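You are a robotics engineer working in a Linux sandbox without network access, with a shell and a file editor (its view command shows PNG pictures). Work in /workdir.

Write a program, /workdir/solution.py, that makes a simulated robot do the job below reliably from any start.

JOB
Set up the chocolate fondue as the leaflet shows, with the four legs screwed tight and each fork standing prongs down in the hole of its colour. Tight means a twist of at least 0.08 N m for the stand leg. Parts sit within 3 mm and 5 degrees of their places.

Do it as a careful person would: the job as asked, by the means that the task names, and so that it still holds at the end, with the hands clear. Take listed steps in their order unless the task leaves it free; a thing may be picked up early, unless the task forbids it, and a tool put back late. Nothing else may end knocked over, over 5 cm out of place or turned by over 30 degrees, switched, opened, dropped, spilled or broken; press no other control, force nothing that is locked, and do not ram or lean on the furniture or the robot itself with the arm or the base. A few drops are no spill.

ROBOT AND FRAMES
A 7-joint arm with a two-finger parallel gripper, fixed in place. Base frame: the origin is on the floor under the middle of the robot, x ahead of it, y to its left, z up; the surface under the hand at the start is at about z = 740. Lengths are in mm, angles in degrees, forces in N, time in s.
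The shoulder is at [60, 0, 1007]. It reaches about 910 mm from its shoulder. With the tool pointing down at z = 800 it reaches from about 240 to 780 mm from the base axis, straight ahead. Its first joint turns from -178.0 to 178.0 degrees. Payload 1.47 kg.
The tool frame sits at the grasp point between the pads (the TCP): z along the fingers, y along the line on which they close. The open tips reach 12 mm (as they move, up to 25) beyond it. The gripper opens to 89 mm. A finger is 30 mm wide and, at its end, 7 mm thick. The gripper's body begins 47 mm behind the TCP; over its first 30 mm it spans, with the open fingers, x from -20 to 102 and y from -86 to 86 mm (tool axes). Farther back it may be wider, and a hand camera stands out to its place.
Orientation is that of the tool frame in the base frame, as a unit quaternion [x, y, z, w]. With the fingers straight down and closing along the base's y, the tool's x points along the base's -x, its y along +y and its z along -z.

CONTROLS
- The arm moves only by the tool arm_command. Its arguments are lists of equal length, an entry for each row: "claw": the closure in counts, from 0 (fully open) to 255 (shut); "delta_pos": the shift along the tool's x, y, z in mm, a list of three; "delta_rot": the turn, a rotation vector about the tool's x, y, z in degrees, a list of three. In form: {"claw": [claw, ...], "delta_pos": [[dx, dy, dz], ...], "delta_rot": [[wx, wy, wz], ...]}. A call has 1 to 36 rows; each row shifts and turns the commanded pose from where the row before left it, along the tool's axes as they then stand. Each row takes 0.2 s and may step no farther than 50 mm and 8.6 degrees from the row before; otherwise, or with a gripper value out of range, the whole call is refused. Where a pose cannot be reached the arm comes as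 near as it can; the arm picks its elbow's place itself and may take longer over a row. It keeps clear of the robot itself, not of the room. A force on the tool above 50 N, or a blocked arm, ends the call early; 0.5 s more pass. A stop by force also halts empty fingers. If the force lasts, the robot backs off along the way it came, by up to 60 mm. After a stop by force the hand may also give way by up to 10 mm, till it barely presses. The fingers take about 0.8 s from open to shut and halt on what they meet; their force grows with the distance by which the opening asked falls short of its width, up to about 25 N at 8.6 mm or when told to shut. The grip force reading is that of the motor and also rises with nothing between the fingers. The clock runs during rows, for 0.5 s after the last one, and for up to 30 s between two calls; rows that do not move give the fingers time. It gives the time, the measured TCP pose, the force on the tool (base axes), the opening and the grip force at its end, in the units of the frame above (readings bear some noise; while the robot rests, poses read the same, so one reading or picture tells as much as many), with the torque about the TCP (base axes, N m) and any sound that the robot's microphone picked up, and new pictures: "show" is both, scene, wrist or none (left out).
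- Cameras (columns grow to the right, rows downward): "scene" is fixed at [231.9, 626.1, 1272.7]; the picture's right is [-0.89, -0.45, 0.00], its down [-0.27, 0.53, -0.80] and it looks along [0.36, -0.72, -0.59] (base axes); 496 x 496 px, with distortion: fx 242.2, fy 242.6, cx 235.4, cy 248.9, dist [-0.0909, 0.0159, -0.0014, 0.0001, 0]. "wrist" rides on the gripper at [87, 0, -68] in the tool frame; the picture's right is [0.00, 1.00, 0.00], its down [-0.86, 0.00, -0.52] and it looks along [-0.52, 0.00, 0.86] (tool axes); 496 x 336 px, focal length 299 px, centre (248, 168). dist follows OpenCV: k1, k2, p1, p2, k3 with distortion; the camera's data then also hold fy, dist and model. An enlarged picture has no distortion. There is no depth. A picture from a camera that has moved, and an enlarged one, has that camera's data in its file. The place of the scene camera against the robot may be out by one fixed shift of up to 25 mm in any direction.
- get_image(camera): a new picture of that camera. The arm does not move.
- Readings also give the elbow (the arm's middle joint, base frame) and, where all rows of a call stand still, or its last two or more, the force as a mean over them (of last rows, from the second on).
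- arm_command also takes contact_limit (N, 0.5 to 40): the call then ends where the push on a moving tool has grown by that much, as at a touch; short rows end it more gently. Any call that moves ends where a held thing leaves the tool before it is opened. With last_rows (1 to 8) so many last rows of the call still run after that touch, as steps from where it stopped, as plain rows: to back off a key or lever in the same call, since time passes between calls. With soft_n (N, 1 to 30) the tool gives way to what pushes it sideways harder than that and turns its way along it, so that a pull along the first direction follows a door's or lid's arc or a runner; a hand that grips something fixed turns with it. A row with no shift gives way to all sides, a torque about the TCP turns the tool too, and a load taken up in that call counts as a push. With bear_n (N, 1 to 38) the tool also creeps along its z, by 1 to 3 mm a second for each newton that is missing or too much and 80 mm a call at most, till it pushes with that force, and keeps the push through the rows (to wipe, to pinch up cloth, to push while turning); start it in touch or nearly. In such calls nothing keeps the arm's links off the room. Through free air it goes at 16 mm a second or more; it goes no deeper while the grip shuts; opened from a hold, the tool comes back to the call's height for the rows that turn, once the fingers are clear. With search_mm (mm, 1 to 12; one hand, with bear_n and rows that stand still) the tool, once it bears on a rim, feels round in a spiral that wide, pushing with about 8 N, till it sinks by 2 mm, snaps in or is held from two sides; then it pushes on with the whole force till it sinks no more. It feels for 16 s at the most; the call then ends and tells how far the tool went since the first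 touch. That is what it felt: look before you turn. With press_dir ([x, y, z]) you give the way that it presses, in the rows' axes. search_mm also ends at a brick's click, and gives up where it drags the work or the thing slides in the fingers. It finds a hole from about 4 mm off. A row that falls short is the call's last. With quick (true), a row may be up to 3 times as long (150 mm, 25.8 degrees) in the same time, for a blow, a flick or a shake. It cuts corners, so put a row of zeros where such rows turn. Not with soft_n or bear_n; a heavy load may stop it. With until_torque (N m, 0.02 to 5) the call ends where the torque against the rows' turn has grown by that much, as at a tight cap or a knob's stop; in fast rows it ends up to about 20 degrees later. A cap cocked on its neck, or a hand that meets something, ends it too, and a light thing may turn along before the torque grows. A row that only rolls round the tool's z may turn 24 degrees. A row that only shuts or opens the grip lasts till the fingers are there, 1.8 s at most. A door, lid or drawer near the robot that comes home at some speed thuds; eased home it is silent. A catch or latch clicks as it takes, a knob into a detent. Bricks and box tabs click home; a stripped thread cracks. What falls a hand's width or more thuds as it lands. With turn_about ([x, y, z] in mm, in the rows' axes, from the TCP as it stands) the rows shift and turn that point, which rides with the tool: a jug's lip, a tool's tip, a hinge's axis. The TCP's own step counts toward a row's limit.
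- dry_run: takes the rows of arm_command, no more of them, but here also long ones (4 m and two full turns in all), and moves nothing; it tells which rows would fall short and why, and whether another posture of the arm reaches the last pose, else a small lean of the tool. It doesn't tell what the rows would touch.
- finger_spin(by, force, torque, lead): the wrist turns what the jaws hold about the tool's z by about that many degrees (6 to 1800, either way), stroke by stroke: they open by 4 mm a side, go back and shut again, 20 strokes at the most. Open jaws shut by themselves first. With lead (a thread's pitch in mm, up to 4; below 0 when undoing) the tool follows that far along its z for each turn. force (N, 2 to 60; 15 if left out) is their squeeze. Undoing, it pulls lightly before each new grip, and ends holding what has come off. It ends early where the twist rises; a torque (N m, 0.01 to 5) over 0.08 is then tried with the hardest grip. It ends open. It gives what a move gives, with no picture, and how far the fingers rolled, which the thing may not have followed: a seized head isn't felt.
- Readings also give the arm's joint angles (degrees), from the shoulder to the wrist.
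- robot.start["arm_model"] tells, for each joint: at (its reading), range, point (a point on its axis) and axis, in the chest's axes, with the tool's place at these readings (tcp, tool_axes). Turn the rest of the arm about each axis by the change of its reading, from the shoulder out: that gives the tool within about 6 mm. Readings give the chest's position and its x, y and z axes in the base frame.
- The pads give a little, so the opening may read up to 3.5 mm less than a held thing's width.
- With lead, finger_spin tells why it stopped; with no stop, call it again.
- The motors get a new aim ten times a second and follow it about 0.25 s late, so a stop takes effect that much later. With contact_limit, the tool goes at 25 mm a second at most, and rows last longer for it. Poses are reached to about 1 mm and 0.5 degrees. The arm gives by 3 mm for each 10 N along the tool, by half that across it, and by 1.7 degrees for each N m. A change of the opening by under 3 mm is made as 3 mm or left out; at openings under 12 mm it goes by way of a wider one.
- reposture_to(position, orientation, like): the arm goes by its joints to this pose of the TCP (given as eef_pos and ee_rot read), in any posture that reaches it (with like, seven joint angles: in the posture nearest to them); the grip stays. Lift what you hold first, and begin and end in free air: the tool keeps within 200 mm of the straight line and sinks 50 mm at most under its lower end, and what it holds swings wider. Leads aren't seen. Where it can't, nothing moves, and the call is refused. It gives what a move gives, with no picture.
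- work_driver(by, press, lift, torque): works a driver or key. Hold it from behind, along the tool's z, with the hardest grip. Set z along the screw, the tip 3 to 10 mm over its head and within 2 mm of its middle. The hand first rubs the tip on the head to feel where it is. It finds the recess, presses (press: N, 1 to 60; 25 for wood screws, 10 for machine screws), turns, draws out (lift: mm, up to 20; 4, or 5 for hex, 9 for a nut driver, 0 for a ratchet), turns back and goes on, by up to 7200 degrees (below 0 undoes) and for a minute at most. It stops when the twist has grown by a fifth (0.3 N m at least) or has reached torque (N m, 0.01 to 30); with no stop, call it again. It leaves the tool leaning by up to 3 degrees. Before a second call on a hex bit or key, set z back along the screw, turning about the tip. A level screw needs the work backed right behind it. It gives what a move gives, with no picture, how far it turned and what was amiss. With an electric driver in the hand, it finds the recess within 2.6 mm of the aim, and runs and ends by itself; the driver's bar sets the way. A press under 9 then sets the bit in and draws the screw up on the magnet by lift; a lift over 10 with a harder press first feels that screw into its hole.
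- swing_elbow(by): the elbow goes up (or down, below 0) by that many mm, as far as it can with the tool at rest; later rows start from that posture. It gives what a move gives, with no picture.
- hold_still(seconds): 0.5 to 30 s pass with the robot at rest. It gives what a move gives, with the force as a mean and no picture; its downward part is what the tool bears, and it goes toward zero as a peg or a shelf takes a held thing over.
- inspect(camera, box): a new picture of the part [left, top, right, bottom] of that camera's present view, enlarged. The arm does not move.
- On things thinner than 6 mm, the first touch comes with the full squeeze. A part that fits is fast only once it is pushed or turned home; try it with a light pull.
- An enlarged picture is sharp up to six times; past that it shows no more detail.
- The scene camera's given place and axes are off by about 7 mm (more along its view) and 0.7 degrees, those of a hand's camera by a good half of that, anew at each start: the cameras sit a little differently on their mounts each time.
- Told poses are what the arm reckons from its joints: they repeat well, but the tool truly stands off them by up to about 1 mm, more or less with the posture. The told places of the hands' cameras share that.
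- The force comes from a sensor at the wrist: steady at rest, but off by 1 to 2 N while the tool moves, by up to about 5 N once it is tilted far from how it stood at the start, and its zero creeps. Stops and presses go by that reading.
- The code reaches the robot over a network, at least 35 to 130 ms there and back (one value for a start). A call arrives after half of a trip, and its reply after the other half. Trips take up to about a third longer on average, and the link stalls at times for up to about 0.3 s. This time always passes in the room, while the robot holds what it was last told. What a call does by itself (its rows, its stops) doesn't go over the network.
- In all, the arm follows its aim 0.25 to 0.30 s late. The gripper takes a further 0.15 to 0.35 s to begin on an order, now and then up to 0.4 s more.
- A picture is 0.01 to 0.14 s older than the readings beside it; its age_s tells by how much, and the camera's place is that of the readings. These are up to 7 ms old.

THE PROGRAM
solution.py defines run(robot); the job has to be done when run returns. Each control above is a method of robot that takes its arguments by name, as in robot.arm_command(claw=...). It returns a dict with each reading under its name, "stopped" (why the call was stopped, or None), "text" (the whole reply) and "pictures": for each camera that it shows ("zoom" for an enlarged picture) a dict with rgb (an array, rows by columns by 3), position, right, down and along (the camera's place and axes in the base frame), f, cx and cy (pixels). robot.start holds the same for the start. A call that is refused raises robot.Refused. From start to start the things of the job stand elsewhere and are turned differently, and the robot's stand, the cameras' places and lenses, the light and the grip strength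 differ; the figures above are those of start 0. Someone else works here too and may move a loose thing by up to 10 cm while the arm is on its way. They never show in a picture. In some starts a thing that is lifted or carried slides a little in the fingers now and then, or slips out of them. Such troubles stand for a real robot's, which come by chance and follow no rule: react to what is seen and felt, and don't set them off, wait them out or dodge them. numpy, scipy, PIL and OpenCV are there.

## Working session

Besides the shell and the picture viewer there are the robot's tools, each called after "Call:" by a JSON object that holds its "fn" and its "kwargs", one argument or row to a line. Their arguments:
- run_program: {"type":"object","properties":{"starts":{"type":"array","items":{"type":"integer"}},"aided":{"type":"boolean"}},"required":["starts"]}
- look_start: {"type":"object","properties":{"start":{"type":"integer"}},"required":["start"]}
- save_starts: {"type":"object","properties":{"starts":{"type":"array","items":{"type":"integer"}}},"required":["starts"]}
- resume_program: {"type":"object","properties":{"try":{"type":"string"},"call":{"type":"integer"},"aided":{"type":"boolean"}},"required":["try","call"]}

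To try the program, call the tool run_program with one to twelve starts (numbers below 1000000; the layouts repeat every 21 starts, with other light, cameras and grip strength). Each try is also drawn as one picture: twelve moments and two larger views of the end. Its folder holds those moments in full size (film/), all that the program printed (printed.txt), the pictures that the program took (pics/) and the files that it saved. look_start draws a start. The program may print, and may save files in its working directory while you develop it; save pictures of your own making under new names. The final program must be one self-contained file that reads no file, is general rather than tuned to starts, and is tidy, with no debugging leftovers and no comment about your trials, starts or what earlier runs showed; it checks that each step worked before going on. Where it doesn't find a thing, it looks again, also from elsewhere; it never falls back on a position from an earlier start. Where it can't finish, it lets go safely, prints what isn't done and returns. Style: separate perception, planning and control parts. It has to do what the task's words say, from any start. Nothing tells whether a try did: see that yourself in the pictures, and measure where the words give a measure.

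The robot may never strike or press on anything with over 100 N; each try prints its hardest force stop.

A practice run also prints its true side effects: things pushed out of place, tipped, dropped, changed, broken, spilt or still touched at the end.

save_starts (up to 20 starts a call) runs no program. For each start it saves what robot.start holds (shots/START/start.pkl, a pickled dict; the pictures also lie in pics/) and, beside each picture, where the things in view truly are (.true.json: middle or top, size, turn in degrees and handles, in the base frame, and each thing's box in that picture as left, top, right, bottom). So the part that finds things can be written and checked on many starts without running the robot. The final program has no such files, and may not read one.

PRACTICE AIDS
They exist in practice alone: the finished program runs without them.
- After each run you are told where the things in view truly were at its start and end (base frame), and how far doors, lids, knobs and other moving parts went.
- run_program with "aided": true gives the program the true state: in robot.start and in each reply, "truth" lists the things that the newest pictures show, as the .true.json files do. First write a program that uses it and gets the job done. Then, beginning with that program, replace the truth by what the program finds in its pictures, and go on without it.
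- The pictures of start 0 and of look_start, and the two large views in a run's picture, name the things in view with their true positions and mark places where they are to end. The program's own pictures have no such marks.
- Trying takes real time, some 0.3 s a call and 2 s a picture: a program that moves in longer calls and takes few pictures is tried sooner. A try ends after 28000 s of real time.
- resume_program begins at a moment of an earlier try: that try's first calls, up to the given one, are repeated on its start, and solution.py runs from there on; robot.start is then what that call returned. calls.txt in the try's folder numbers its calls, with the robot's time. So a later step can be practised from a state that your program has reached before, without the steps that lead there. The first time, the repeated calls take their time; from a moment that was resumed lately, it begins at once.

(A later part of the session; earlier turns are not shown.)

```bash
cd /workdir && cat src/25_board.py src/30_kin.py
```

```text
# ======================================================================================
# Perception: the board, the camera's calibration and the furniture
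# ======================================================================================


def board_outline():
    outline = Outline()
    hx, hy = BOARD_HALF
    for side in (1, -1):
        outline.line([-hx + 8, side * hy, BOARD_TOP - 1], [BLOCK_X[0] - 10, side * hy, BOARD_TOP - 1], 14)
    outline.line([-hx, -hy + 8, BOARD_TOP - 1], [-hx, hy - 8, BOARD_TOP - 1], 30)
    outline.line([hx, -50, BOARD_TOP - 1], [hx, 50, BOARD_TOP - 1], 10)
    outline.rim(BOARD_TOP - 0.5, 25.0, 24)
    for x, y in DISH_SEATS:
        outline.rim(BOARD_TOP - 0.5, 28.8, 20, shift(x, y))
    for x, y in HOLES:
        outline.rim(BLOCK_TOP, 11.0, 16, shift(x, y))
    return outline


def board_marks():
    """The board's sharpest edges: the rings round the holes, the stud tips and the middle seat."""
    outline = Outline().rim(BOARD_TOP - 0.3, 25.2, 48)
    for x, y in HOLES:
        outline.rim(BLOCK_TOP, 10.95, 28, shift(x, y)).rim(BLOCK_TOP, 6.0, 14, shift(x, y))
    for x, y in STUDS:
        outline.rim(STUD_TOP, 2.05, 8, shift(x, y))
    return outline


def board_signs():
    """The marks, and the dish seats: some of these show wherever a part is put on the board."""
    outline = board_marks()
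    for x, y in DISH_SEATS:
        outline.rim(BOARD_TOP - 0.3, 28.6, 48, shift(x, y))
    return outline


BOARD_OUTLINE, BOARD_MARKS, BOARD_SIGNS = board_outline(), board_marks(), board_signs()
LANDMARKS = np.array([[x, y, height] for places, height in ((HOLES, BLOCK_TOP), (STUDS, STUD_TOP), (DISH_SEATS, BOARD_TOP))
                      for x, y in places])


def find_board(view):
    """The board's rough pose if this view shows it, else None."""
    found = scan(view, BOARD_OUTLINE, [], shift(z=TABLE), TABLE + BOARD_TOP, np.arange(0, 360, 3.0), 0.15, 2.5)[:4]
    found = [t @ turn(Z, half) for t in found for half in (0, 180)]
    found = [best_of([view], BOARD_OUTLINE, around(t, span(8, 2), span(8, 2), span(3, 1)), 2) for t in found]
    merits = [score([view], BOARD_OUTLINE, t, 2, least=0.8) for t in found]
    return found[np.argmax(merits)] if found and max(merits) > 0.3 else None


def calibrate(views, outline, mount, board, limit):
    """Better values for the correction of the camera's told pose and for the board's pose.

    The outline is found in each view by itself, within limit of where it should be. Then both
    are chosen so that the views agree. A shift of a whole view counts less than a misfit within
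    it, since the arm stands a little off its told pose.
    """
    def alone(view):
        middle = outline.rows[outline.in_picture(board, view)[3], :3].mean(0)
        at = board
        for reach, blur in ((limit, limit / 5), (limit / 4, limit / 10)):
            poses = around(at, span(reach, blur), span(reach, blur), span(limit / 6, 1), middle)
            at = best_of([view], outline, (shift(z=span(limit, limit / 2))[:, None] @ poses).reshape(-1, 4, 4), blur)
        return fit([view], outline, at, [2, 2, 4, 0.5, 0.5, 0.5], reaches=limit / np.array([4, 6, 8]))

    def mismatch(scaled):
        parameters, misses = scaled * spread, [scaled]
        for view, marks, uv in finds:
            at = view.camera @ inverse(view.told @ mount @ nudge(parameters[:6])) @ board @ nudge(parameters[6:])
            miss = (view.project(apply(at, marks)) - uv) * view.depth(board[:3, 3]) / view.f
            misses += [(miss - miss.mean(0)).ravel() / 0.25, miss.mean(0) / 0.4]
        return np.concatenate(misses)

    spread, finds = np.array([4, 4, 8, 0.5, 0.5, 0.5, 10, 10, 0.4, 0, 0, 2]), []
    board = shift(z=TABLE - board[2, 3]) @ board
    for view in views:
        view.mount(mount)
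        if outline.in_picture(board, view)[3].sum() > 60:
            at = alone(view)
            marks = LANDMARKS[view.sees(view.project(apply(at, LANDMARKS)))]
            finds.append((view, marks, view.project(apply(at, marks))))
    solved = least_squares(mismatch, np.zeros(12), loss="soft_l1", f_scale=1.5).x * spread
    return mount @ nudge(solved[:6]), board @ nudge(solved[6:])


def track_board(view, board):
    """The board's pose as a view from near by shows it; None if it is not there any more."""
    seen = BOARD_SIGNS.in_picture(board, view)[3].sum()
    if seen < 50:
        return board
    near = best_of([view], BOARD_SIGNS, around(board, span(5, 1), span(5, 1), span(1.5 * (seen > 300), 0.5)), 1.0)
    if score([view], BOARD_SIGNS, near, 1.0, least=0) < score([view], BOARD_SIGNS, board, 1.0, least=0) + 0.08:
        near = board
    near = fit([view], BOARD_SIGNS, near, [0.3, 0.3, 0, 0, 0, 0.03], reaches=(1.5, 1.0))
    return near if score([view], BOARD_SIGNS, near, 1.0, least=0) > 0.2 else None


def hole_colours(views, board):
    """The colour of the ring round each fork hole."""
    ring = 8.5 * direction(np.arange(0, 360, 20.0))
    return [np.median(np.vstack([v.colours(apply(board, ring + [x, y, BLOCK_TOP])) for v in views]), axis=0)
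            for x, y in HOLES]


def tint(rgb):
    """A colour's hue as a unit vector, which shrinks to nothing for white: the same in any light."""
    red, green, blue = np.sqrt(rgb / max(np.max(rgb), 1))
    chroma = np.array([red - (green + blue) / 2, 0.866 * (green - blue)])
    return chroma / max(np.linalg.norm(chroma), 0.15)


def fork_for(hole, forks, colours):
    """Which of the forks belongs in this hole, given the colours of all holes; None if none does."""
    unlike = np.array([[np.linalg.norm(tint(fork.colour) - tint(colour)) for colour in colours] for fork in forks])
    pairs = zip(*linear_sum_assignment(unlike.reshape(-1, len(colours)) ** 2))
    return next((forks[i] for i, j in pairs if j == hole and unlike[i, j] < 0.8), None)


@dataclass
class Fixture:
    """Something that stands beside the board and has to be kept clear of."""

    outline: Outline
    near: tuple             # where to look for it, in the board's frame
    boxes: list             # (pose, low corner, high corner) in its own frame


LEAN = turn(Y, 30)
LEAFLET = Fixture(
    Outline().line([0, -205, 4], [0, 205, 4], 30).line([5, 212, 13], [60, 212, 108], 10)
    .line([5, -212, 13], [60, -212, 108], 10),
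    (120, 260), [(shift(), [0, -215, 0], [300, 215, 5]), (LEAN, [-2, -215, 0], [2, 215, 305])])
CARD_STAND = Fixture(
    Outline().line([0, -205, 3], [0, 205, 3], 30).line([5, 210, 3], [60, 210, 3], 8).line([5, -210, 3], [60, -210, 3], 8),
    (230, -170), [(shift(), [0, -215, 0], [200, 900, 5]), (shift(), [12, -215, 0], [22, 215, 270])])
TUBE_RACK = Fixture(
    Outline().line([5, 0, 30], [125, 0, 30], 14).line([0, 5, 30], [0, 120, 30], 10).line([130, 5, 30], [130, 120, 30], 10),
    (-140, 480), [(shift(), [-5, -5, 0], [135, 300, 36]), (shift(), [10, 15, 0], [130, 300, 165])])
TABLE_EDGE = Fixture(
    Outline().line([0, -350, 0], [0, 350, 0], 40),
    (-320, 0), [(shift(), [-500, -900, -40], [0, 900, -30])])
FIXTURES = [LEAFLET, CARD_STAND, TUBE_RACK, TABLE_EDGE]

BOARD_BOXES = [(shift(), [-BOARD_HALF[0], -BOARD_HALF[1], 0], [*BOARD_HALF, BOARD_TOP]),
               (shift(), [BLOCK_X[0], BLOCK_Y[0], BOARD_TOP], [BLOCK_X[1], BLOCK_Y[1], BLOCK_TOP]),
               (shift(), [BLOCK_X[0], -BLOCK_Y[1], BOARD_TOP], [BLOCK_X[1], -BLOCK_Y[0], BLOCK_TOP])]
RACK_BOXES = [(shift(), [38, -28, 0], [160, 28, 9]), (shift(), [38, -28, 0], [48, 28, 27]),
              (shift(), [150, -28, 0], [160, 28, 27])]


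def find_fixture(views, fixture, board):
    at = board @ shift(*fixture.near)
    for along, across, yaws, blur in ((span(50, 3), span(48, 8), span(4, 2), 4), (span(4, 1), span(30, 2), span(2, 1), 2)):
        dx, dy, yaw = grid(along, across, yaws)
        at = best_of(views, fixture.outline, at @ shift(dx, dy) @ turn(Z, yaw), blur)
    return at


# ======================================================================================
# Perception: the scene as it is known
# ======================================================================================


def box_points(at, low, high):
    """Points on the top and the sides of a box; large boxes get fewer."""
    size = np.subtract(high, low)
    pitch = 4 if size.max() < 200 else 8 if size.max() < 800 else 200
    x, y, z = grid(*(np.linspace(a, b, int((b - a) / pitch) + 2) for a, b in zip(low, high)))
    outside = np.isin(x, (low[0], high[0])) | np.isin(y, (low[1], high[1])) | (z == high[2])
    return apply(at, np.column_stack([x, y, z])[outside])


@dataclass(eq=False)
class Part:
    kind: Kind
    at: np.ndarray
    colour: np.ndarray = None
    floor: float = TABLE    # the height of what it rests on while it is loose
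    placed: bool = False
    moves: int = 0          # how often it was put down on the table to be taken anew
    keyed: bool = False     # whether it is known how a ring's sockets are turned

    @property
    def middle(self):
        return apply(self.at, self.kind.middle)

    @property
    def points(self):
        return apply(self.at, self.kind.surface)


def overlap(a, b):
    """Whether two parts would be in each other's way; the large ones overhang their feet."""
    if np.linalg.norm(a.middle - b.middle) > 200:
        return False
    cores = [apply(p.at, np.outer(np.linspace(0.1, 0.9, 25) * p.kind.box[1, 2], Z))[:, :2] for p in (a, b)]
    radii = [min(p.kind.box[1, 1], 8 if p.kind is LEG else 99) for p in (a, b)]
    return np.linalg.norm(cores[0][:, None] - cores[1], axis=-1).min() < sum(radii) - (14 if max(radii) > 40 else 3)


def footprint(at, boxes):
    """What a fixed thing covers of the table: that is its first box."""
    return inverse(at), np.array(boxes[0][1:])[:, :2]


class Scene:
    """The board, the fixtures and the parts."""

    BOARD_POINTS = np.vstack([box_points(*box) for box in BOARD_BOXES])

    def __init__(self, board):
        self.board, self.hole_colours = board, None
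        self.parts, self.footprints, self.racks, self.solid = [], [], [], np.zeros((0, 3))
        self.failed_grasps = []

    def add_boxes(self, at, boxes):
        self.solid = np.vstack([self.solid] + [box_points(at @ t, low, high) for t, low, high in boxes])
        (self.racks if boxes is RACK_BOXES else self.footprints).append(footprint(at, boxes))

    def add(self, part):
        self.parts.append(part)
        if part.kind is FORK and abs(part.middle[2] - part.floor - FORK_REST_HEIGHT) < 3:
            self.add_boxes(shift(*part.at[:2, 3], TABLE) @ turn(Z, heading(part.at[:3, 2])), RACK_BOXES)

    def move_board(self, board):
        for part in self.parts:
            if part.placed:
                part.at = board @ inverse(self.board) @ part.at
        self.board = board

    def is_open(self, point, margin, racks=True):
        """Whether this point lies over the bare table, this far from its edge and all fixed things."""
        for back, (low, high) in [footprint(self.board, BOARD_BOXES)] + self.footprints + (self.racks if racks else []):
            local = apply(back, point)[:2]
            if np.all((local > low - margin) & (local < high + margin)):
                return False
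        return True

    def has_room_for(self, part, shares=(0.2, 0.7)):
        """Whether a loose part can lie so, judging by the points at these shares of its length."""
        spots = apply(part.at, np.outer(shares, part.kind.box[1, 2] * Z))
        if part.floor > TABLE:
            supported = np.all(np.abs(apply(inverse(self.board), spots)[:, :2]) < BOARD_HALF)
        else:
            racked = part.kind is FORK and spots[0, 2] > TABLE + FORK_REST_HEIGHT - 3
            supported = all(self.is_open(spot, 6, not racked) for spot in spots)
        return (supported and np.linalg.norm((part.middle - SHOULDER)[:2]) < 930
                and not any(overlap(part, other) for other in self.parts))

    def obstacles(self, without=None):
        return np.vstack([self.solid, apply(self.board, self.BOARD_POINTS)]
                         + [p.points for p in self.parts if p is not without])

    def lacks(self, kind):
        return kind.count - sum(p.kind is kind for p in self.parts)

    def loose(self, kind):
        return [p for p in self.parts if p.kind is kind and not p.placed]


def find_parts(views, kind, scene, floors=(TABLE,), least=0.15):
    """(likeness, part) for further parts of this kind that the views show resting at these heights, the surest first."""
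    found = []
    for view, rest, floor in itertools.product(views, kind.rests, floors):
        if floor > TABLE and rest.pose is IN_RACK:
            continue
        starts = scan(view, rest.cue or kind.outline, rest.patches or kind.patches, shift(z=floor - TABLE) @ rest.pose,
                      floor + rest.height, rest.yaws, 0.12)
        for start in [at for at in starts if scene.has_room_for(Part(kind, at, floor=floor), [0.7])][:3 + 2 * kind.count]:
            at = first_guess([view], kind, start)
            if merit([view], kind, at, 1.5) > 0.5 * least:
                at = settle([view], kind, at, 1.5 if upright(at) else 3)
                sureness = vouched(views, kind, at) if kind is FORK else likeness([view], kind, at)
                usual = rest is kind.rests[0] and floor == TABLE
                found.append((sureness * (1 if usual else 0.75), Part(kind, at, colour_of(view, kind, at), floor)))
    kept = []
    for sureness, part in sorted(found, key=lambda pair: -pair[0]):
        if sureness > least and scene.has_room_for(part) and not any(overlap(part, other) for _, other in kept):
            kept.append((sureness, part))
    return kept


# ======================================================================================
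# Planning: the arm's kinematics
# ======================================================================================

SHOULDER = np.array([60.0, 0.0, 1007.0])
UPPER_ARM, FOREARM, HAND = np.array([[52.5, 0, 293.0], [-77.5, 0, 342.5], [-76.0, 0, 246.8]])
JOINT_LIMITS = np.array([[-175, 175], [-116, 118], [-175, 175], [29, 181], [-175, 175], [-95, 178], [-175, 175]])
STRAIGHT_ELBOW = np.degrees(np.arctan2(*UPPER_ARM[::2]) - np.arctan2(*FOREARM[::2]))
FULL_STRETCH = np.linalg.norm(UPPER_ARM) + np.linalg.norm(FOREARM)
FLANGE = np.diag([-1.0, -1.0, 1.0])


def about(axis, angle):
    """Rotation matrices about y (axis 1) or z (axis 2)."""
    c, s = np.cos(np.radians(angle)), np.sin(np.radians(angle))
    i, j = (axis + 1) % 3, (axis + 2) % 3
    matrix = np.zeros(np.shape(angle) + (3, 3))
    matrix[..., axis, axis], matrix[..., i, i], matrix[..., j, j], matrix[..., j, i], matrix[..., i, j] = 1, c, c, s, -s
    return matrix


def chain(joints):
    """The tool's pose, and a point on each joint's axis and its direction."""
    frames, rotation = [], np.eye(3)
    for i, angle in enumerate(joints):
        rotation = rotation @ about(2 - i % 2, angle)
        frames.append(rotation)
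    elbow = SHOULDER + frames[2] @ UPPER_ARM
    wrist = elbow + frames[3] @ FOREARM
    tcp = wrist + frames[5] @ HAND
    points = np.array([SHOULDER, SHOULDER, SHOULDER, elbow, wrist, wrist, tcp])
    return pose(frames[6] @ FLANGE, tcp), points, np.array([f[:, 2 - i % 2] for i, f in enumerate(frames)])


def postures(tool):
    """The joint angles that put the tool at this pose, for each angle of the last joint."""
    q7 = np.arange(-174, 175, 3.0)
    r6 = tool[:3, :3] @ FLANGE @ about(2, -q7)
    reach = tool[:3, 3] - r6 @ HAND - SHOULDER
    upper, fore = np.linalg.norm(UPPER_ARM), np.linalg.norm(FOREARM)
    cosine = (dot(reach, reach) - upper ** 2 - fore ** 2) / (2 * upper * fore)
    ok = np.abs(cosine) < 1
    q7, r6, reach = q7[ok], r6[ok], unit(reach[ok])
    q4 = STRAIGHT_ELBOW + np.degrees(np.arccos(cosine[ok]))
    reach3 = unit(UPPER_ARM + about(1, q4) @ FOREARM)
    normal3 = np.cross(Y, reach3)
    along = dot(r6[:, :, 1], reach)
    across = r6[:, :, 1] - along[:, None] * reach
    slope = np.tan(np.radians(q4) - np.arctan2(reach3[:, 0], reach3[:, 2]))
    share = -along / (np.linalg.norm(across, axis=1) * slope + 1e-9)
    rest = np.sqrt(np.maximum(1 - share ** 2, 0))
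    found = []
    for side in (1, -1):
        normal = share[:, None] * unit(across) + side * rest[:, None] * np.cross(reach, unit(across))
        r3 = (np.stack([reach, normal, np.cross(reach, normal)], -1)
              @ np.stack([reach3, normal3, np.cross(reach3, normal3)], -2))
        wrist = np.swapaxes(r3 @ about(1, q4), 1, 2) @ r6
        q5, q6 = np.arctan2(-wrist[:, 0, 1], wrist[:, 1, 1]), np.arctan2(-wrist[:, 2, 0], wrist[:, 2, 2])
        for s in (1, -1):
            q1, q3 = np.arctan2(s * r3[:, 1, 2], s * r3[:, 0, 2]), np.arctan2(s * r3[:, 2, 1], -s * r3[:, 2, 0])
            q2 = s * np.arccos(np.clip(r3[:, 2, 2], -1, 1))
            found.append(np.column_stack([*np.degrees([q1, q2, q3]), q4, *np.degrees([q5, q6]), q7])[np.abs(share) <= 1])
    found = np.vstack(found)
    return found[slack(found).min(-1) > 0]


def slack(joints):
    """How far each joint is from the nearer end of its range."""
    return np.minimum(joints - JOINT_LIMITS[:, 0], JOINT_LIMITS[:, 1] - joints)


def strain(joints):
    """How awkward a posture is: the elbow out of the upright plane, or joints near their ends."""
    ends = np.maximum(0, np.array([30, 20, 30, 14, 30, 35, 30]) - slack(joints)).sum(-1)
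    return 0.5 * np.abs(joints[..., 2]) + 0.25 * np.abs(joints[..., 4]) + 0.05 * np.abs(joints[..., 6]) + 2 * ends


def easiest_posture(tool):
    found = postures(tool)
    return found[np.argmin(strain(found))] if len(found) else None


def track(joints, poses):
    """The joint angles by which the arm follows these poses; None if it can't."""
    path, weights = [], np.array([1, 1, 1, 200, 200, 200.0])
    for target in poses:
        for _ in range(8):
            tool, points, axes = chain(joints)
            miss = weights * np.r_[target[:3, 3] - tool[:3, 3], np.radians(rotation_vector(target @ inverse(tool)))]
            if np.linalg.norm(miss) < 1.0:
                break
            jacobian = weights[:, None] * np.vstack([np.cross(axes, tool[:3, 3] - points).T, axes.T])
            joints = joints + np.degrees(jacobian.T @ np.linalg.solve(jacobian @ jacobian.T + 25 * np.eye(6), miss))
        else:
            return None
        if slack(joints).min() < 0:
            return None
        path.append(joints)
    return path
```

```bash
cd /workdir && cat src/35_plan.py src/37_grasp.py
```

```text
# ======================================================================================
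# Planning: clearance and routes
# ======================================================================================

DOWN = turn(X, 180)     # the tool pointing down, its camera toward +x
CLEARANCE = 12.0        # kept by a travelling hand and its load
LIFT_OFF = 18.0         # how far it goes straight up at least
LOOSE_TOP = 80.0        # the height of the tallest loose part
ALOFT = 1100.0          # a height at which the arm may change its posture freely
NO_LOAD = np.zeros((0, 2, 3))
ROBOT_BASE = revolve([(80, 0), (80, 350), (0, 350)], shift(*SHOULDER[:2], TABLE), 25)


def hand_boxes(opening):
    """The fingers as they are, and the rest of the hand with some room round it."""
    return np.concatenate([finger_boxes(opening), BODY_BOXES + [[-3], [3]]])


def load_boxes(kind, hold):
    """A held part as a few boxes in the tool frame."""
    points = apply(inverse(hold), kind.surface)
    pieces = np.array_split(points[np.argsort(points[:, np.argmax(np.ptp(points, axis=0))])], 5)
    return np.array([[piece.min(0) - 1, piece.max(0) + 1] for piece in pieces])


def gap(points, tool, boxes, most=20.0):
    """How near boxes that ride with the tool come to these points; most if they are farther off."""
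    def beyond(local, low, high):
        return np.maximum(low[:, None] - local, local - high[:, None])

    back, least = inverse(tool), most
    local = back[:3, :3] @ points.T + back[:3, 3:]
    local = local.compress(beyond(local, boxes[:, 0].min(0), boxes[:, 1].max(0)).max(0) < most, 1)
    for low, high in boxes if local.size else ():
        outside = beyond(local, low, high)
        outside = outside.compress(outside.max(0) < least, 1)
        if outside.size:
            least = min(least, (np.linalg.norm(np.maximum(outside, 0), axis=0) + np.minimum(outside.max(0), 0)).min())
    return least


def lowest(tool, boxes):
    """The height of the boxes' lowest corner above the table."""
    return apply(tool, corners(boxes).reshape(-1, 3))[:, 2].min() - TABLE


def arm_is_clear(points, joints):
    """Whether the forearm and the wrist keep away from the table and from these points."""
    tool, origins, _ = chain(joints)
    spine = [origins[3], origins[4], apply(tool, -HAND[2] * Z), apply(tool, -190 * Z)]
    balls = np.vstack([np.linspace(a, b, count) for a, b, count in zip(spine, spine[1:], (6, 3, 3))]
                      + [apply(tool, [-260 * Z])])
    near = points[points[:, 2] > balls[:, 2].min() - 70]
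    return balls[:, 2].min() > TABLE + 70 and not np.any(np.linalg.norm(near[:, None] - balls, axis=-1) < 68)


def backed(tool, length):
    return tool @ shift(z=-length)


def sweeps(start, goal):
    """Ways from start to goal on an arc round the robot, with the tool turning one way or the other."""
    quaternion = Rotation.from_matrix((goal @ inverse(start))[:3, :3]).as_quat()
    twist = wrap(2 * np.degrees(np.arctan2(quaternion[2], quaternion[3])))
    swing = rotation_vector(turn(Z, -twist) @ goal @ inverse(start))
    a, b = start[:3, 3] - SHOULDER, goal[:3, 3] - SHOULDER
    arc = wrap(heading(b) - heading(a))
    for yaw in sorted((twist - 360, twist, twist + 360), key=lambda angle: abs(angle - arc))[:2]:
        length = np.linalg.norm(b - a) * (1 + abs(arc) / 800)
        count = int(max(length / 30, np.hypot(yaw, np.linalg.norm(swing)) / 7)) + 1
        share = np.linspace(0, 1, count + 1)[1:]
        radius = np.interp(share, [0, 1], [np.hypot(*a[:2]), np.hypot(*b[:2])])
        position = radius[:, None] * direction(heading(a) + share * arc) + np.outer(a[2] + share * (b[2] - a[2]), Z)
        rotation = turn(Z, share * yaw) @ turn(unit(swing), share * np.linalg.norm(swing)) @ start
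        yield list(pose(rotation[:, :3, :3], position + SHOULDER))


def find_route(start, joints, goal, points, hand, load=NO_LOAD):
    """The lowest clear way (up, across, down) and the posture at its end; None if there is none.

    A load is carried low. An empty hand passes over whatever may stand loose on the table.
    """
    boxes, solid = np.concatenate([hand, load]), np.vstack([points, ROBOT_BASE])
    floor = CLEARANCE if len(load) else LOOSE_TOP + CLEARANCE

    def is_free(tool):
        return lowest(tool, boxes) > floor and gap(solid, tool, boxes, CLEARANCE) >= CLEARANCE

    def way_up(tool, height):
        """Straight up, or slanting toward the robot where that is blocked or out of reach."""
        rise = max(height - tool[2, 3], 0)
        off = shift(z=min(rise, LIFT_OFF)) @ tool
        for slope in (0, 0.3, 0.7, 1.2):
            high = shift(*max(rise - LIFT_OFF, 0) * (Z - slope * direction(bearing_of(tool[:3, 3])))) @ off
            way = steps(off, high, 20, 7)
            if (is_free(high) and np.any(postures(high)[:, 3] > STRAIGHT_ELBOW + 14)
                    and all(gap(points, t, boxes if slope else hand, 2) > 0.5 for t in way)):
                return ([off] + way if rise else []) + [high]
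        return None

    for height in min(start[2, 3], goal[2, 3]) + np.array([0, 20, 40, 70, 100, 140, 190, 250, 320]):
        up, down = way_up(start, height), way_up(goal, height)
        for across in sweeps(up[-1], down[-1]) if up and down else []:
            if all(map(is_free, across)):
                route = up + across + down[::-1] + [goal]
                path = track(joints, route)
                if path and all(arm_is_clear(points[::7], q) for q in path[::-3]):
                    return route, path[-1]
    return None


def find_escape(start, joints, points, boxes):
    """A way in small steps to the free air over the table, and the posture there; None if there is none."""
    solid = np.vstack([points, ROBOT_BASE])

    def remaining(tool):
        return max(ALOFT - tool[2, 3], 0) + max(abs(np.hypot(*(tool[:3, 3] - SHOULDER)[:2]) - 470) - 70, 0)

    def room_at(tool):
        return min(lowest(tool, boxes), gap(solid, tool, boxes, 2 * CLEARANCE))

    def moves(tool):
        inward = -direction(bearing_of(tool[:3, 3]))
        for way in (Z, inward, Z + inward, Z - inward, -tool[:3, 2], np.cross(Z, inward), np.cross(inward, Z)):
            yield shift(*20 * unit(way)) @ tool
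        if angle_between(tool[:3, 2], -Z) > 7:
            yield tool @ turn(unit(np.cross(Z, -tool[2, :3])), 7)

    queue, seen, order = [(0, 0, [start], joints, room_at(start))], set(), itertools.count(1)
    while queue and len(seen) < 4000:
        _, _, way, joints, room = heapq.heappop(queue)
        if remaining(way[-1]) == 0:
            return way, joints
        for tool in moves(way[-1]):
            key = (*np.round(tool[:3, 3] / 10), *np.round(tool[:3, 2] * 10))
            more = room_at(tool)
            path = key not in seen and more >= min(room - 0.2, CLEARANCE) and track(joints, [tool])
            if path and arm_is_clear(points[::7], path[0]):
                seen.add(key)
                rank = remaining(tool) + 0.5 * strain(path[0]) + 2 * len(way) - more
                heapq.heappush(queue, (rank, next(order), way + [tool], path[0], more))
    return None


def looking_at(point, range_, bearing, slant, roll=0.0):
    """The tool's pose for a camera that looks at point, toward the bearing and this far off plumb."""
    camera = turn(Z, bearing) @ turn(Y, -slant) @ turn(Z, roll) @ frame(-Z, -Y)
    return pose(position=point) @ camera @ shift(z=-range_) @ inverse(CAMERA_IN_TOOL)


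def bearing_of(point):
    return heading(point - SHOULDER)


def overhead(point, range_, points, yaw=None, least_slant=0):
    """An easy pose, well clear of the points, from which the camera looks down at a point.

    The picture's top is toward yaw, or else away from the robot.
    """
    bearing = bearing_of(point)
    options = []
    for slant, farther in itertools.product((0, 8, -8, 16, -16, 24, -24, 32, -32, 42), (0, 50, 100)):
        tool = looking_at(point, range_ + farther, bearing, slant, 0 if yaw is None else wrap(yaw - bearing))
        joints = easiest_posture(tool)
        if joints is not None and abs(slant) >= least_slant and gap(points, tool, hand_boxes(FULL_OPENING), 25) >= 25:
            options.append((strain(joints) + 2 * abs(slant) + max(0, 25 - joints[5]) + farther, slant, tool))
    if not options:
        raise Trouble("a view is out of reach")
    return min(options, key=lambda option: option[:2])[2]


# ======================================================================================
# Planning: grasps and transfers
# ======================================================================================

APPROACH = 70.0         # how far from a part the hand stops to look at it
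ANY_SPIN = np.arange(0, 360, 15.0)
LEANS = (0, 8, -8, 16, -16, 25, -25, 35, -35)


@dataclass(eq=False)
class Grasp:
    hold: np.ndarray        # the tool's pose in the part's frame
    width: float            # of the part between the pads
    opening: float          # with which the fingers come
    cost: float
    skew: np.ndarray = field(default_factory=pose)      # how the closing fingers turn the part

    def entry(self, at):
        return at @ self.skew @ self.hold


def grasps_from_above(width, room, tip_height, bite, radius=0.0, leans=LEANS, cost=0.0):
    """Grasps on an upright part, across its middle or, with a radius, on its wall.

    The pads cover `bite` of it, and their lowest corner stays at tip_height.
    """
    for yaw, lean, flip in itertools.product(ANY_SPIN, leans, (0, 180) if radius else (0,)):
        sine, cosine = abs(np.sin(np.radians(lean))), np.cos(np.radians(lean))
        centre = turn(Z, yaw) @ shift(0, radius, tip_height + bite) @ turn(Z, flip) @ turn(Y, lean) @ DOWN
        beyond = (bite - 15 * sine) / cosine
        if beyond > 3:
            yield Grasp(backed(centre, tip_depth(width) - beyond), width, width + room, cost + 1.5 * abs(lean))


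def grasps_on_rod(part, width, ways, best_height, cost=0.0):
    """Grasps on a rod that lies, where it is this wide.

    Each way gives the height on the rod, how the tool leans along it, how it is rolled about it
    and how skew it comes to it.
    """
    axis = np.outer(span(40, 0.5), Z)
    wider = part.kind.surface[np.abs(part.kind.surface[:, 1]) > width / 2 + 0.5]

    def on_pads(tips, points):
        local = apply(inverse(tips), points)
        return points[(np.abs(local[:, 0]) < 15) & (local[:, 2] < 0)]

    for (height, lean, roll, skew), flip in itertools.product(ways, (0, 180)):
        below = min(apply(part.at, height * Z)[2] - part.floor - 1.6, 11)
        opening = width + 12 + 0.6 * abs(skew)
        turned = pose(about(2, roll) @ about(1, 90 + lean) @ about(2, flip))
        corner = 15 * abs(turned[0, 0]) + (opening / 2 + 7) * abs(turned[0, 1])
        tips = turned @ shift(z=(below - corner) / turned[0, 2])
        cover = tips[0, 3] / np.cos(np.radians(roll)) + 15 * abs(np.sin(np.radians(lean)))
        if cover > 2.5:
            tips = shift(z=height - on_pads(tips, axis)[:, 2].mean()) @ tips
            if not len(on_pads(tips, wider)):
                more = abs(roll) + 3 * abs(skew) + 10 * max(6 - cover, 0) + 0.5 * abs(height - best_height)
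                yield Grasp(backed(tips, tip_depth(width)), width, opening, cost + more,
                            shift(z=height) @ turn(X, skew) @ shift(z=-height))


def odd_grasps(part):
    """Many more grasps on a leg or a fork that lies where the usual ones can't be made."""
    width, heights = (16, (20, 66)) if part.kind is LEG else (12, (112, 158))
    ways = np.random.default_rng(0).uniform([heights[0], -60, -18, -45], [heights[1], 60, 18, 45], (12000, 4))
    return [] if upright(part.at) else [*grasps_on_rod(part, width, ways, np.mean(heights))]


def grasps_for(part):
    kind, ways = part.kind, itertools.product
    if kind is FORK:
        return [*grasps_on_rod(part, 12, ways([125], span(48, 6), span(30, 7.5), [0]), 125)]
    if kind is LEG and not upright(part.at):
        return [*grasps_on_rod(part, 16, ways([55, 63, 34], span(50, 10), span(12, 6), [0]), 55),
                *grasps_on_rod(part, 16, ways([50, 62, 38], span(50, 10), span(8, 8), (-35, -20, 20, 35)), 50),
                *grasps_on_rod(part, 22.4, ways([5], span(56, 8), span(8, 8), [0]), 5, cost=90)]
    if kind is LEG:
        return [*grasps_from_above(16, 14, 47, 22, leans=(0, 15, -15, 30, -30, 45, -45))]
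    if kind is HOLDER:
        return [*grasps_from_above(47, 14, 8, 7.6)]
    if kind is TEA_LIGHT:
        return [*grasps_from_above(38.4, 14, 11.5, 6.5)]
    if kind is RING:
        return [*grasps_from_above(27, 14, 3, 10.5, 54.5)]
    if kind is POT:
        return [*grasps_from_above(8, 16, 34, 28, 49.5)]
    if kind is LID:
        return [*grasps_from_above(26, 16, 25, 16)]
    return [*grasps_from_above(55.4, 14, 15, 17), *grasps_from_above(8, 14, 15, 17, 23.7, cost=15)]


def spun(at, spins=ANY_SPIN):
    """The poses that a part has when it is turned about its own axis."""
    return list(at @ turn(Z, np.asarray(spins, float)))


def free_spots(scene, part, count=3):
    """Roomy places on the table within easy reach, for putting a part down."""
    points = scene.obstacles(without=part)[::5, :2]
    radius, bearing = grid(np.arange(340, 640, 20.0), bearing_of(scene.board[:3, 3]) + span(66, 3))
    spots = radius[:, None] * direction(bearing) + SHOULDER * [1, 1, 0]
    room = cKDTree(points).query(spots[:, :2])[0]
    cost = 0.25 * np.abs(radius - 480) + 0.05 * np.linalg.norm(spots[:, :2] - part.middle[:2], axis=1) - np.minimum(room, 100)
    chosen = []
    for spot in spots[np.argsort(cost)]:
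        on_mat = apply(inverse(scene.board), spot)[1] > MAT_END + 60
        if on_mat and scene.is_open(spot, 45) and all(np.linalg.norm(spot - other) > 70 for other in chosen):
            chosen.append(spot)
            if len(chosen) == count:
                break
    return chosen


def resting_places(scene, part, rest, headings=(0,)):
    """Poses in which the part rests on the table in this way, turned by these angles from the robot's bearing."""
    points = cKDTree(scene.obstacles(without=part))
    centred = shift(*-apply(rest, part.kind.middle)[:2]) @ rest
    places = [shift(*spot) @ turn(Z, bearing_of(spot) + angle) @ centred
              for spot in free_spots(scene, part, 5) for angle in headings]
    rooms = [points.query(apply(at, part.kind.surface[::7]), distance_upper_bound=40)[0].min() for at in places]
    ends = [apply(at, np.outer(part.kind.box[:, 2], Z)) for at in places]
    return [at for at, room, both in zip(places, rooms, ends) if room > 15 and all(scene.is_open(e, 25) for e in both)]


@dataclass
class Transfer:
    grasp: Grasp
    posture: np.ndarray     # of the arm as it comes to the part
    target: np.ndarray      # the part's pose at the end
    cost: float


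class Planner:
    """Chooses how to take one part and how to put it down."""

    def __init__(self, scene, part):
        self.part, self.points = part, scene.obstacles(without=part)
        self.tree, self.stances, self.failed = cKDTree(self.points), {}, scene.failed_grasps

    def stance(self, tool, opening, rise):
        """The cost and posture of a tool that comes down by rise and leaves along its axis."""
        key = (*np.round(tool[:3].ravel(), 2), opening, rise)
        if key not in self.stances:
            self.stances[key] = self.rate(tool, opening, rise)
        return self.stances[key]

    def rate(self, tool, opening, rise):
        boxes = hand_boxes(opening)
        found = postures(tool) if lowest(tool, boxes) > 0.8 else []
        if not len(found):
            return np.inf, None
        near = self.points[self.tree.query_ball_point(backed(tool, 90)[:3, 3], 220)]
        ways = ([backed(tool, length) for length in np.linspace(0, APPROACH, 4)]
                + [shift(z=height) @ tool for height in np.arange(rise, 0, -25)])
        room = 10.0
        for way in ways:
            room = gap(near, way, boxes, room)
            if room < 1.2 or lowest(way, boxes) < 0.8:
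                return np.inf, None
        for joints in found[np.argsort(strain(found))][:60:6]:
            if arm_is_clear(self.points[::7], joints):
                wrist = chain(joints)[1][4] - SHOULDER
                stretch = max(np.linalg.norm(wrist + way[:3, 3] - tool[:3, 3]) for way in ways) - FULL_STRETCH
                return (strain(joints) + 0.6 * (10 - room) ** 2 + 2 * max(25 - lowest(tool, BODY_BOXES), 0)
                        + 2 * max(stretch + 20, 0)), joints
        return np.inf, None

    def picks(self, grasps):
        """(cost, grasp, posture) for the grasps that can be made, the best first."""
        own, found, best = self.part.points, [], np.inf
        for grasp in sorted(grasps, key=lambda g: g.cost):
            if grasp.cost > best + 60:
                break
            tool = grasp.entry(self.part.at)
            cost, joints = self.stance(tool, grasp.opening, 0)
            if joints is not None and gap(own, tool, hand_boxes(grasp.opening), 3) > 2:
                cost += sum(40 for other in self.failed if is_near(tool, other, 15, 20))
                found.append((cost + grasp.cost, grasp, joints))
                best = min(best, found[-1][0])
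        return sorted(found, key=lambda pick: pick[0])

    def placings(self, grasp, start, targets, rise):
        """(cost, target) for the targets at which a part that is held so can be put down."""
        for target in targets:
            tips = lowest(target @ grasp.hold, finger_boxes(grasp.width))
            target = shift(z=np.clip(1 - tips, 0, 8 * (not upright(target)))) @ target
            tool = target @ grasp.hold
            arc = turn(Z, bearing_of(tool[:3, 3]) - bearing_of(start[:3, 3]))
            cost = self.stance(tool, grasp.width + RELEASE, rise)[0]
            if cost < np.inf:
                cost += 0.15 * np.linalg.norm(rotation_vector(inverse(arc @ start) @ tool))
                yield cost + 60 * (self.part.kind is LEG and not upright(target)), target

    def carry(self, grasp, start, joints, target, rise):
        """The route that brings the held part to `rise` above the target, and the worst strain from there on.

        None if there is no route, or if the arm can't go on down and away from its end.
        """
        tool = target @ grasp.hold
        route = find_route(start, joints, shift(z=rise) @ tool, self.points, hand_boxes(grasp.width),
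                           load_boxes(self.part.kind, grasp.hold))
        path = route and track(route[1], steps(shift(z=rise + 0.1) @ tool, tool, 20, 7)
                               + steps(tool, backed(tool, APPROACH), 20, 7))
        if path and all(arm_is_clear(self.points[::7], q) for q in path):
            return route[0], strain(np.array(path)).max()
        return None

    def transfer(self, grasps, targets, rise, limit=np.inf):
        """The best way to move the part to one of the targets; None if there is none within the limit of cost."""
        options, bound, best = [], limit, None
        for cost, grasp, joints in self.picks(grasps):
            if cost > bound or len(options) > 600:
                break
            for more, target in self.placings(grasp, grasp.entry(self.part.at), targets, rise):
                options.append(Transfer(grasp, joints, target, cost + more))
                bound = min(bound, cost + more + 40)
        for plan in sorted(options, key=lambda option: option.cost)[:40]:
            if plan.cost >= (best.cost if best else limit):
                break
            start = plan.grasp.entry(self.part.at)
            reached = track(plan.posture, steps(start, backed(start, APPROACH), 20, 7))
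            carried = reached and self.carry(plan.grasp, start, plan.posture, plan.target, rise)
            if carried:
                plan = replace(plan, posture=reached[-1], cost=plan.cost + 0.5 * max(carried[1] - 60, 0))
                best = plan if best is None or plan.cost < best.cost else best
        return best


def low_views(scene, part):
    """Poses of the tool from which the camera sees under a part's rim, from different sides, the easiest first."""
    planner, options = Planner(scene, part), []
    for offset, slant, roll in itertools.product(span(120, 20), (62, 55), (180, 0)):
        tool = looking_at(part.middle, 270, bearing_of(part.middle) + offset, slant, roll)
        cost = planner.stance(tool, FULL_OPENING, 0)[0]
        sight = np.linspace(part.middle, apply(tool, CAMERA_IN_TOOL[:3, 3]), 12)[3:]
        if cost < np.inf and lowest(tool, hand_boxes(FULL_OPENING)) > 40:
            options.append((cost + 62 - slant + max(35 - planner.tree.query(sight)[0].min(), 0), offset, tool))
    chosen = []
    for _, offset, tool in sorted(options, key=lambda option: option[0]):
        if all(abs(offset - other) > 30 for other, _ in chosen):
            chosen.append((offset, tool))
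    return [tool for _, tool in chosen]
```

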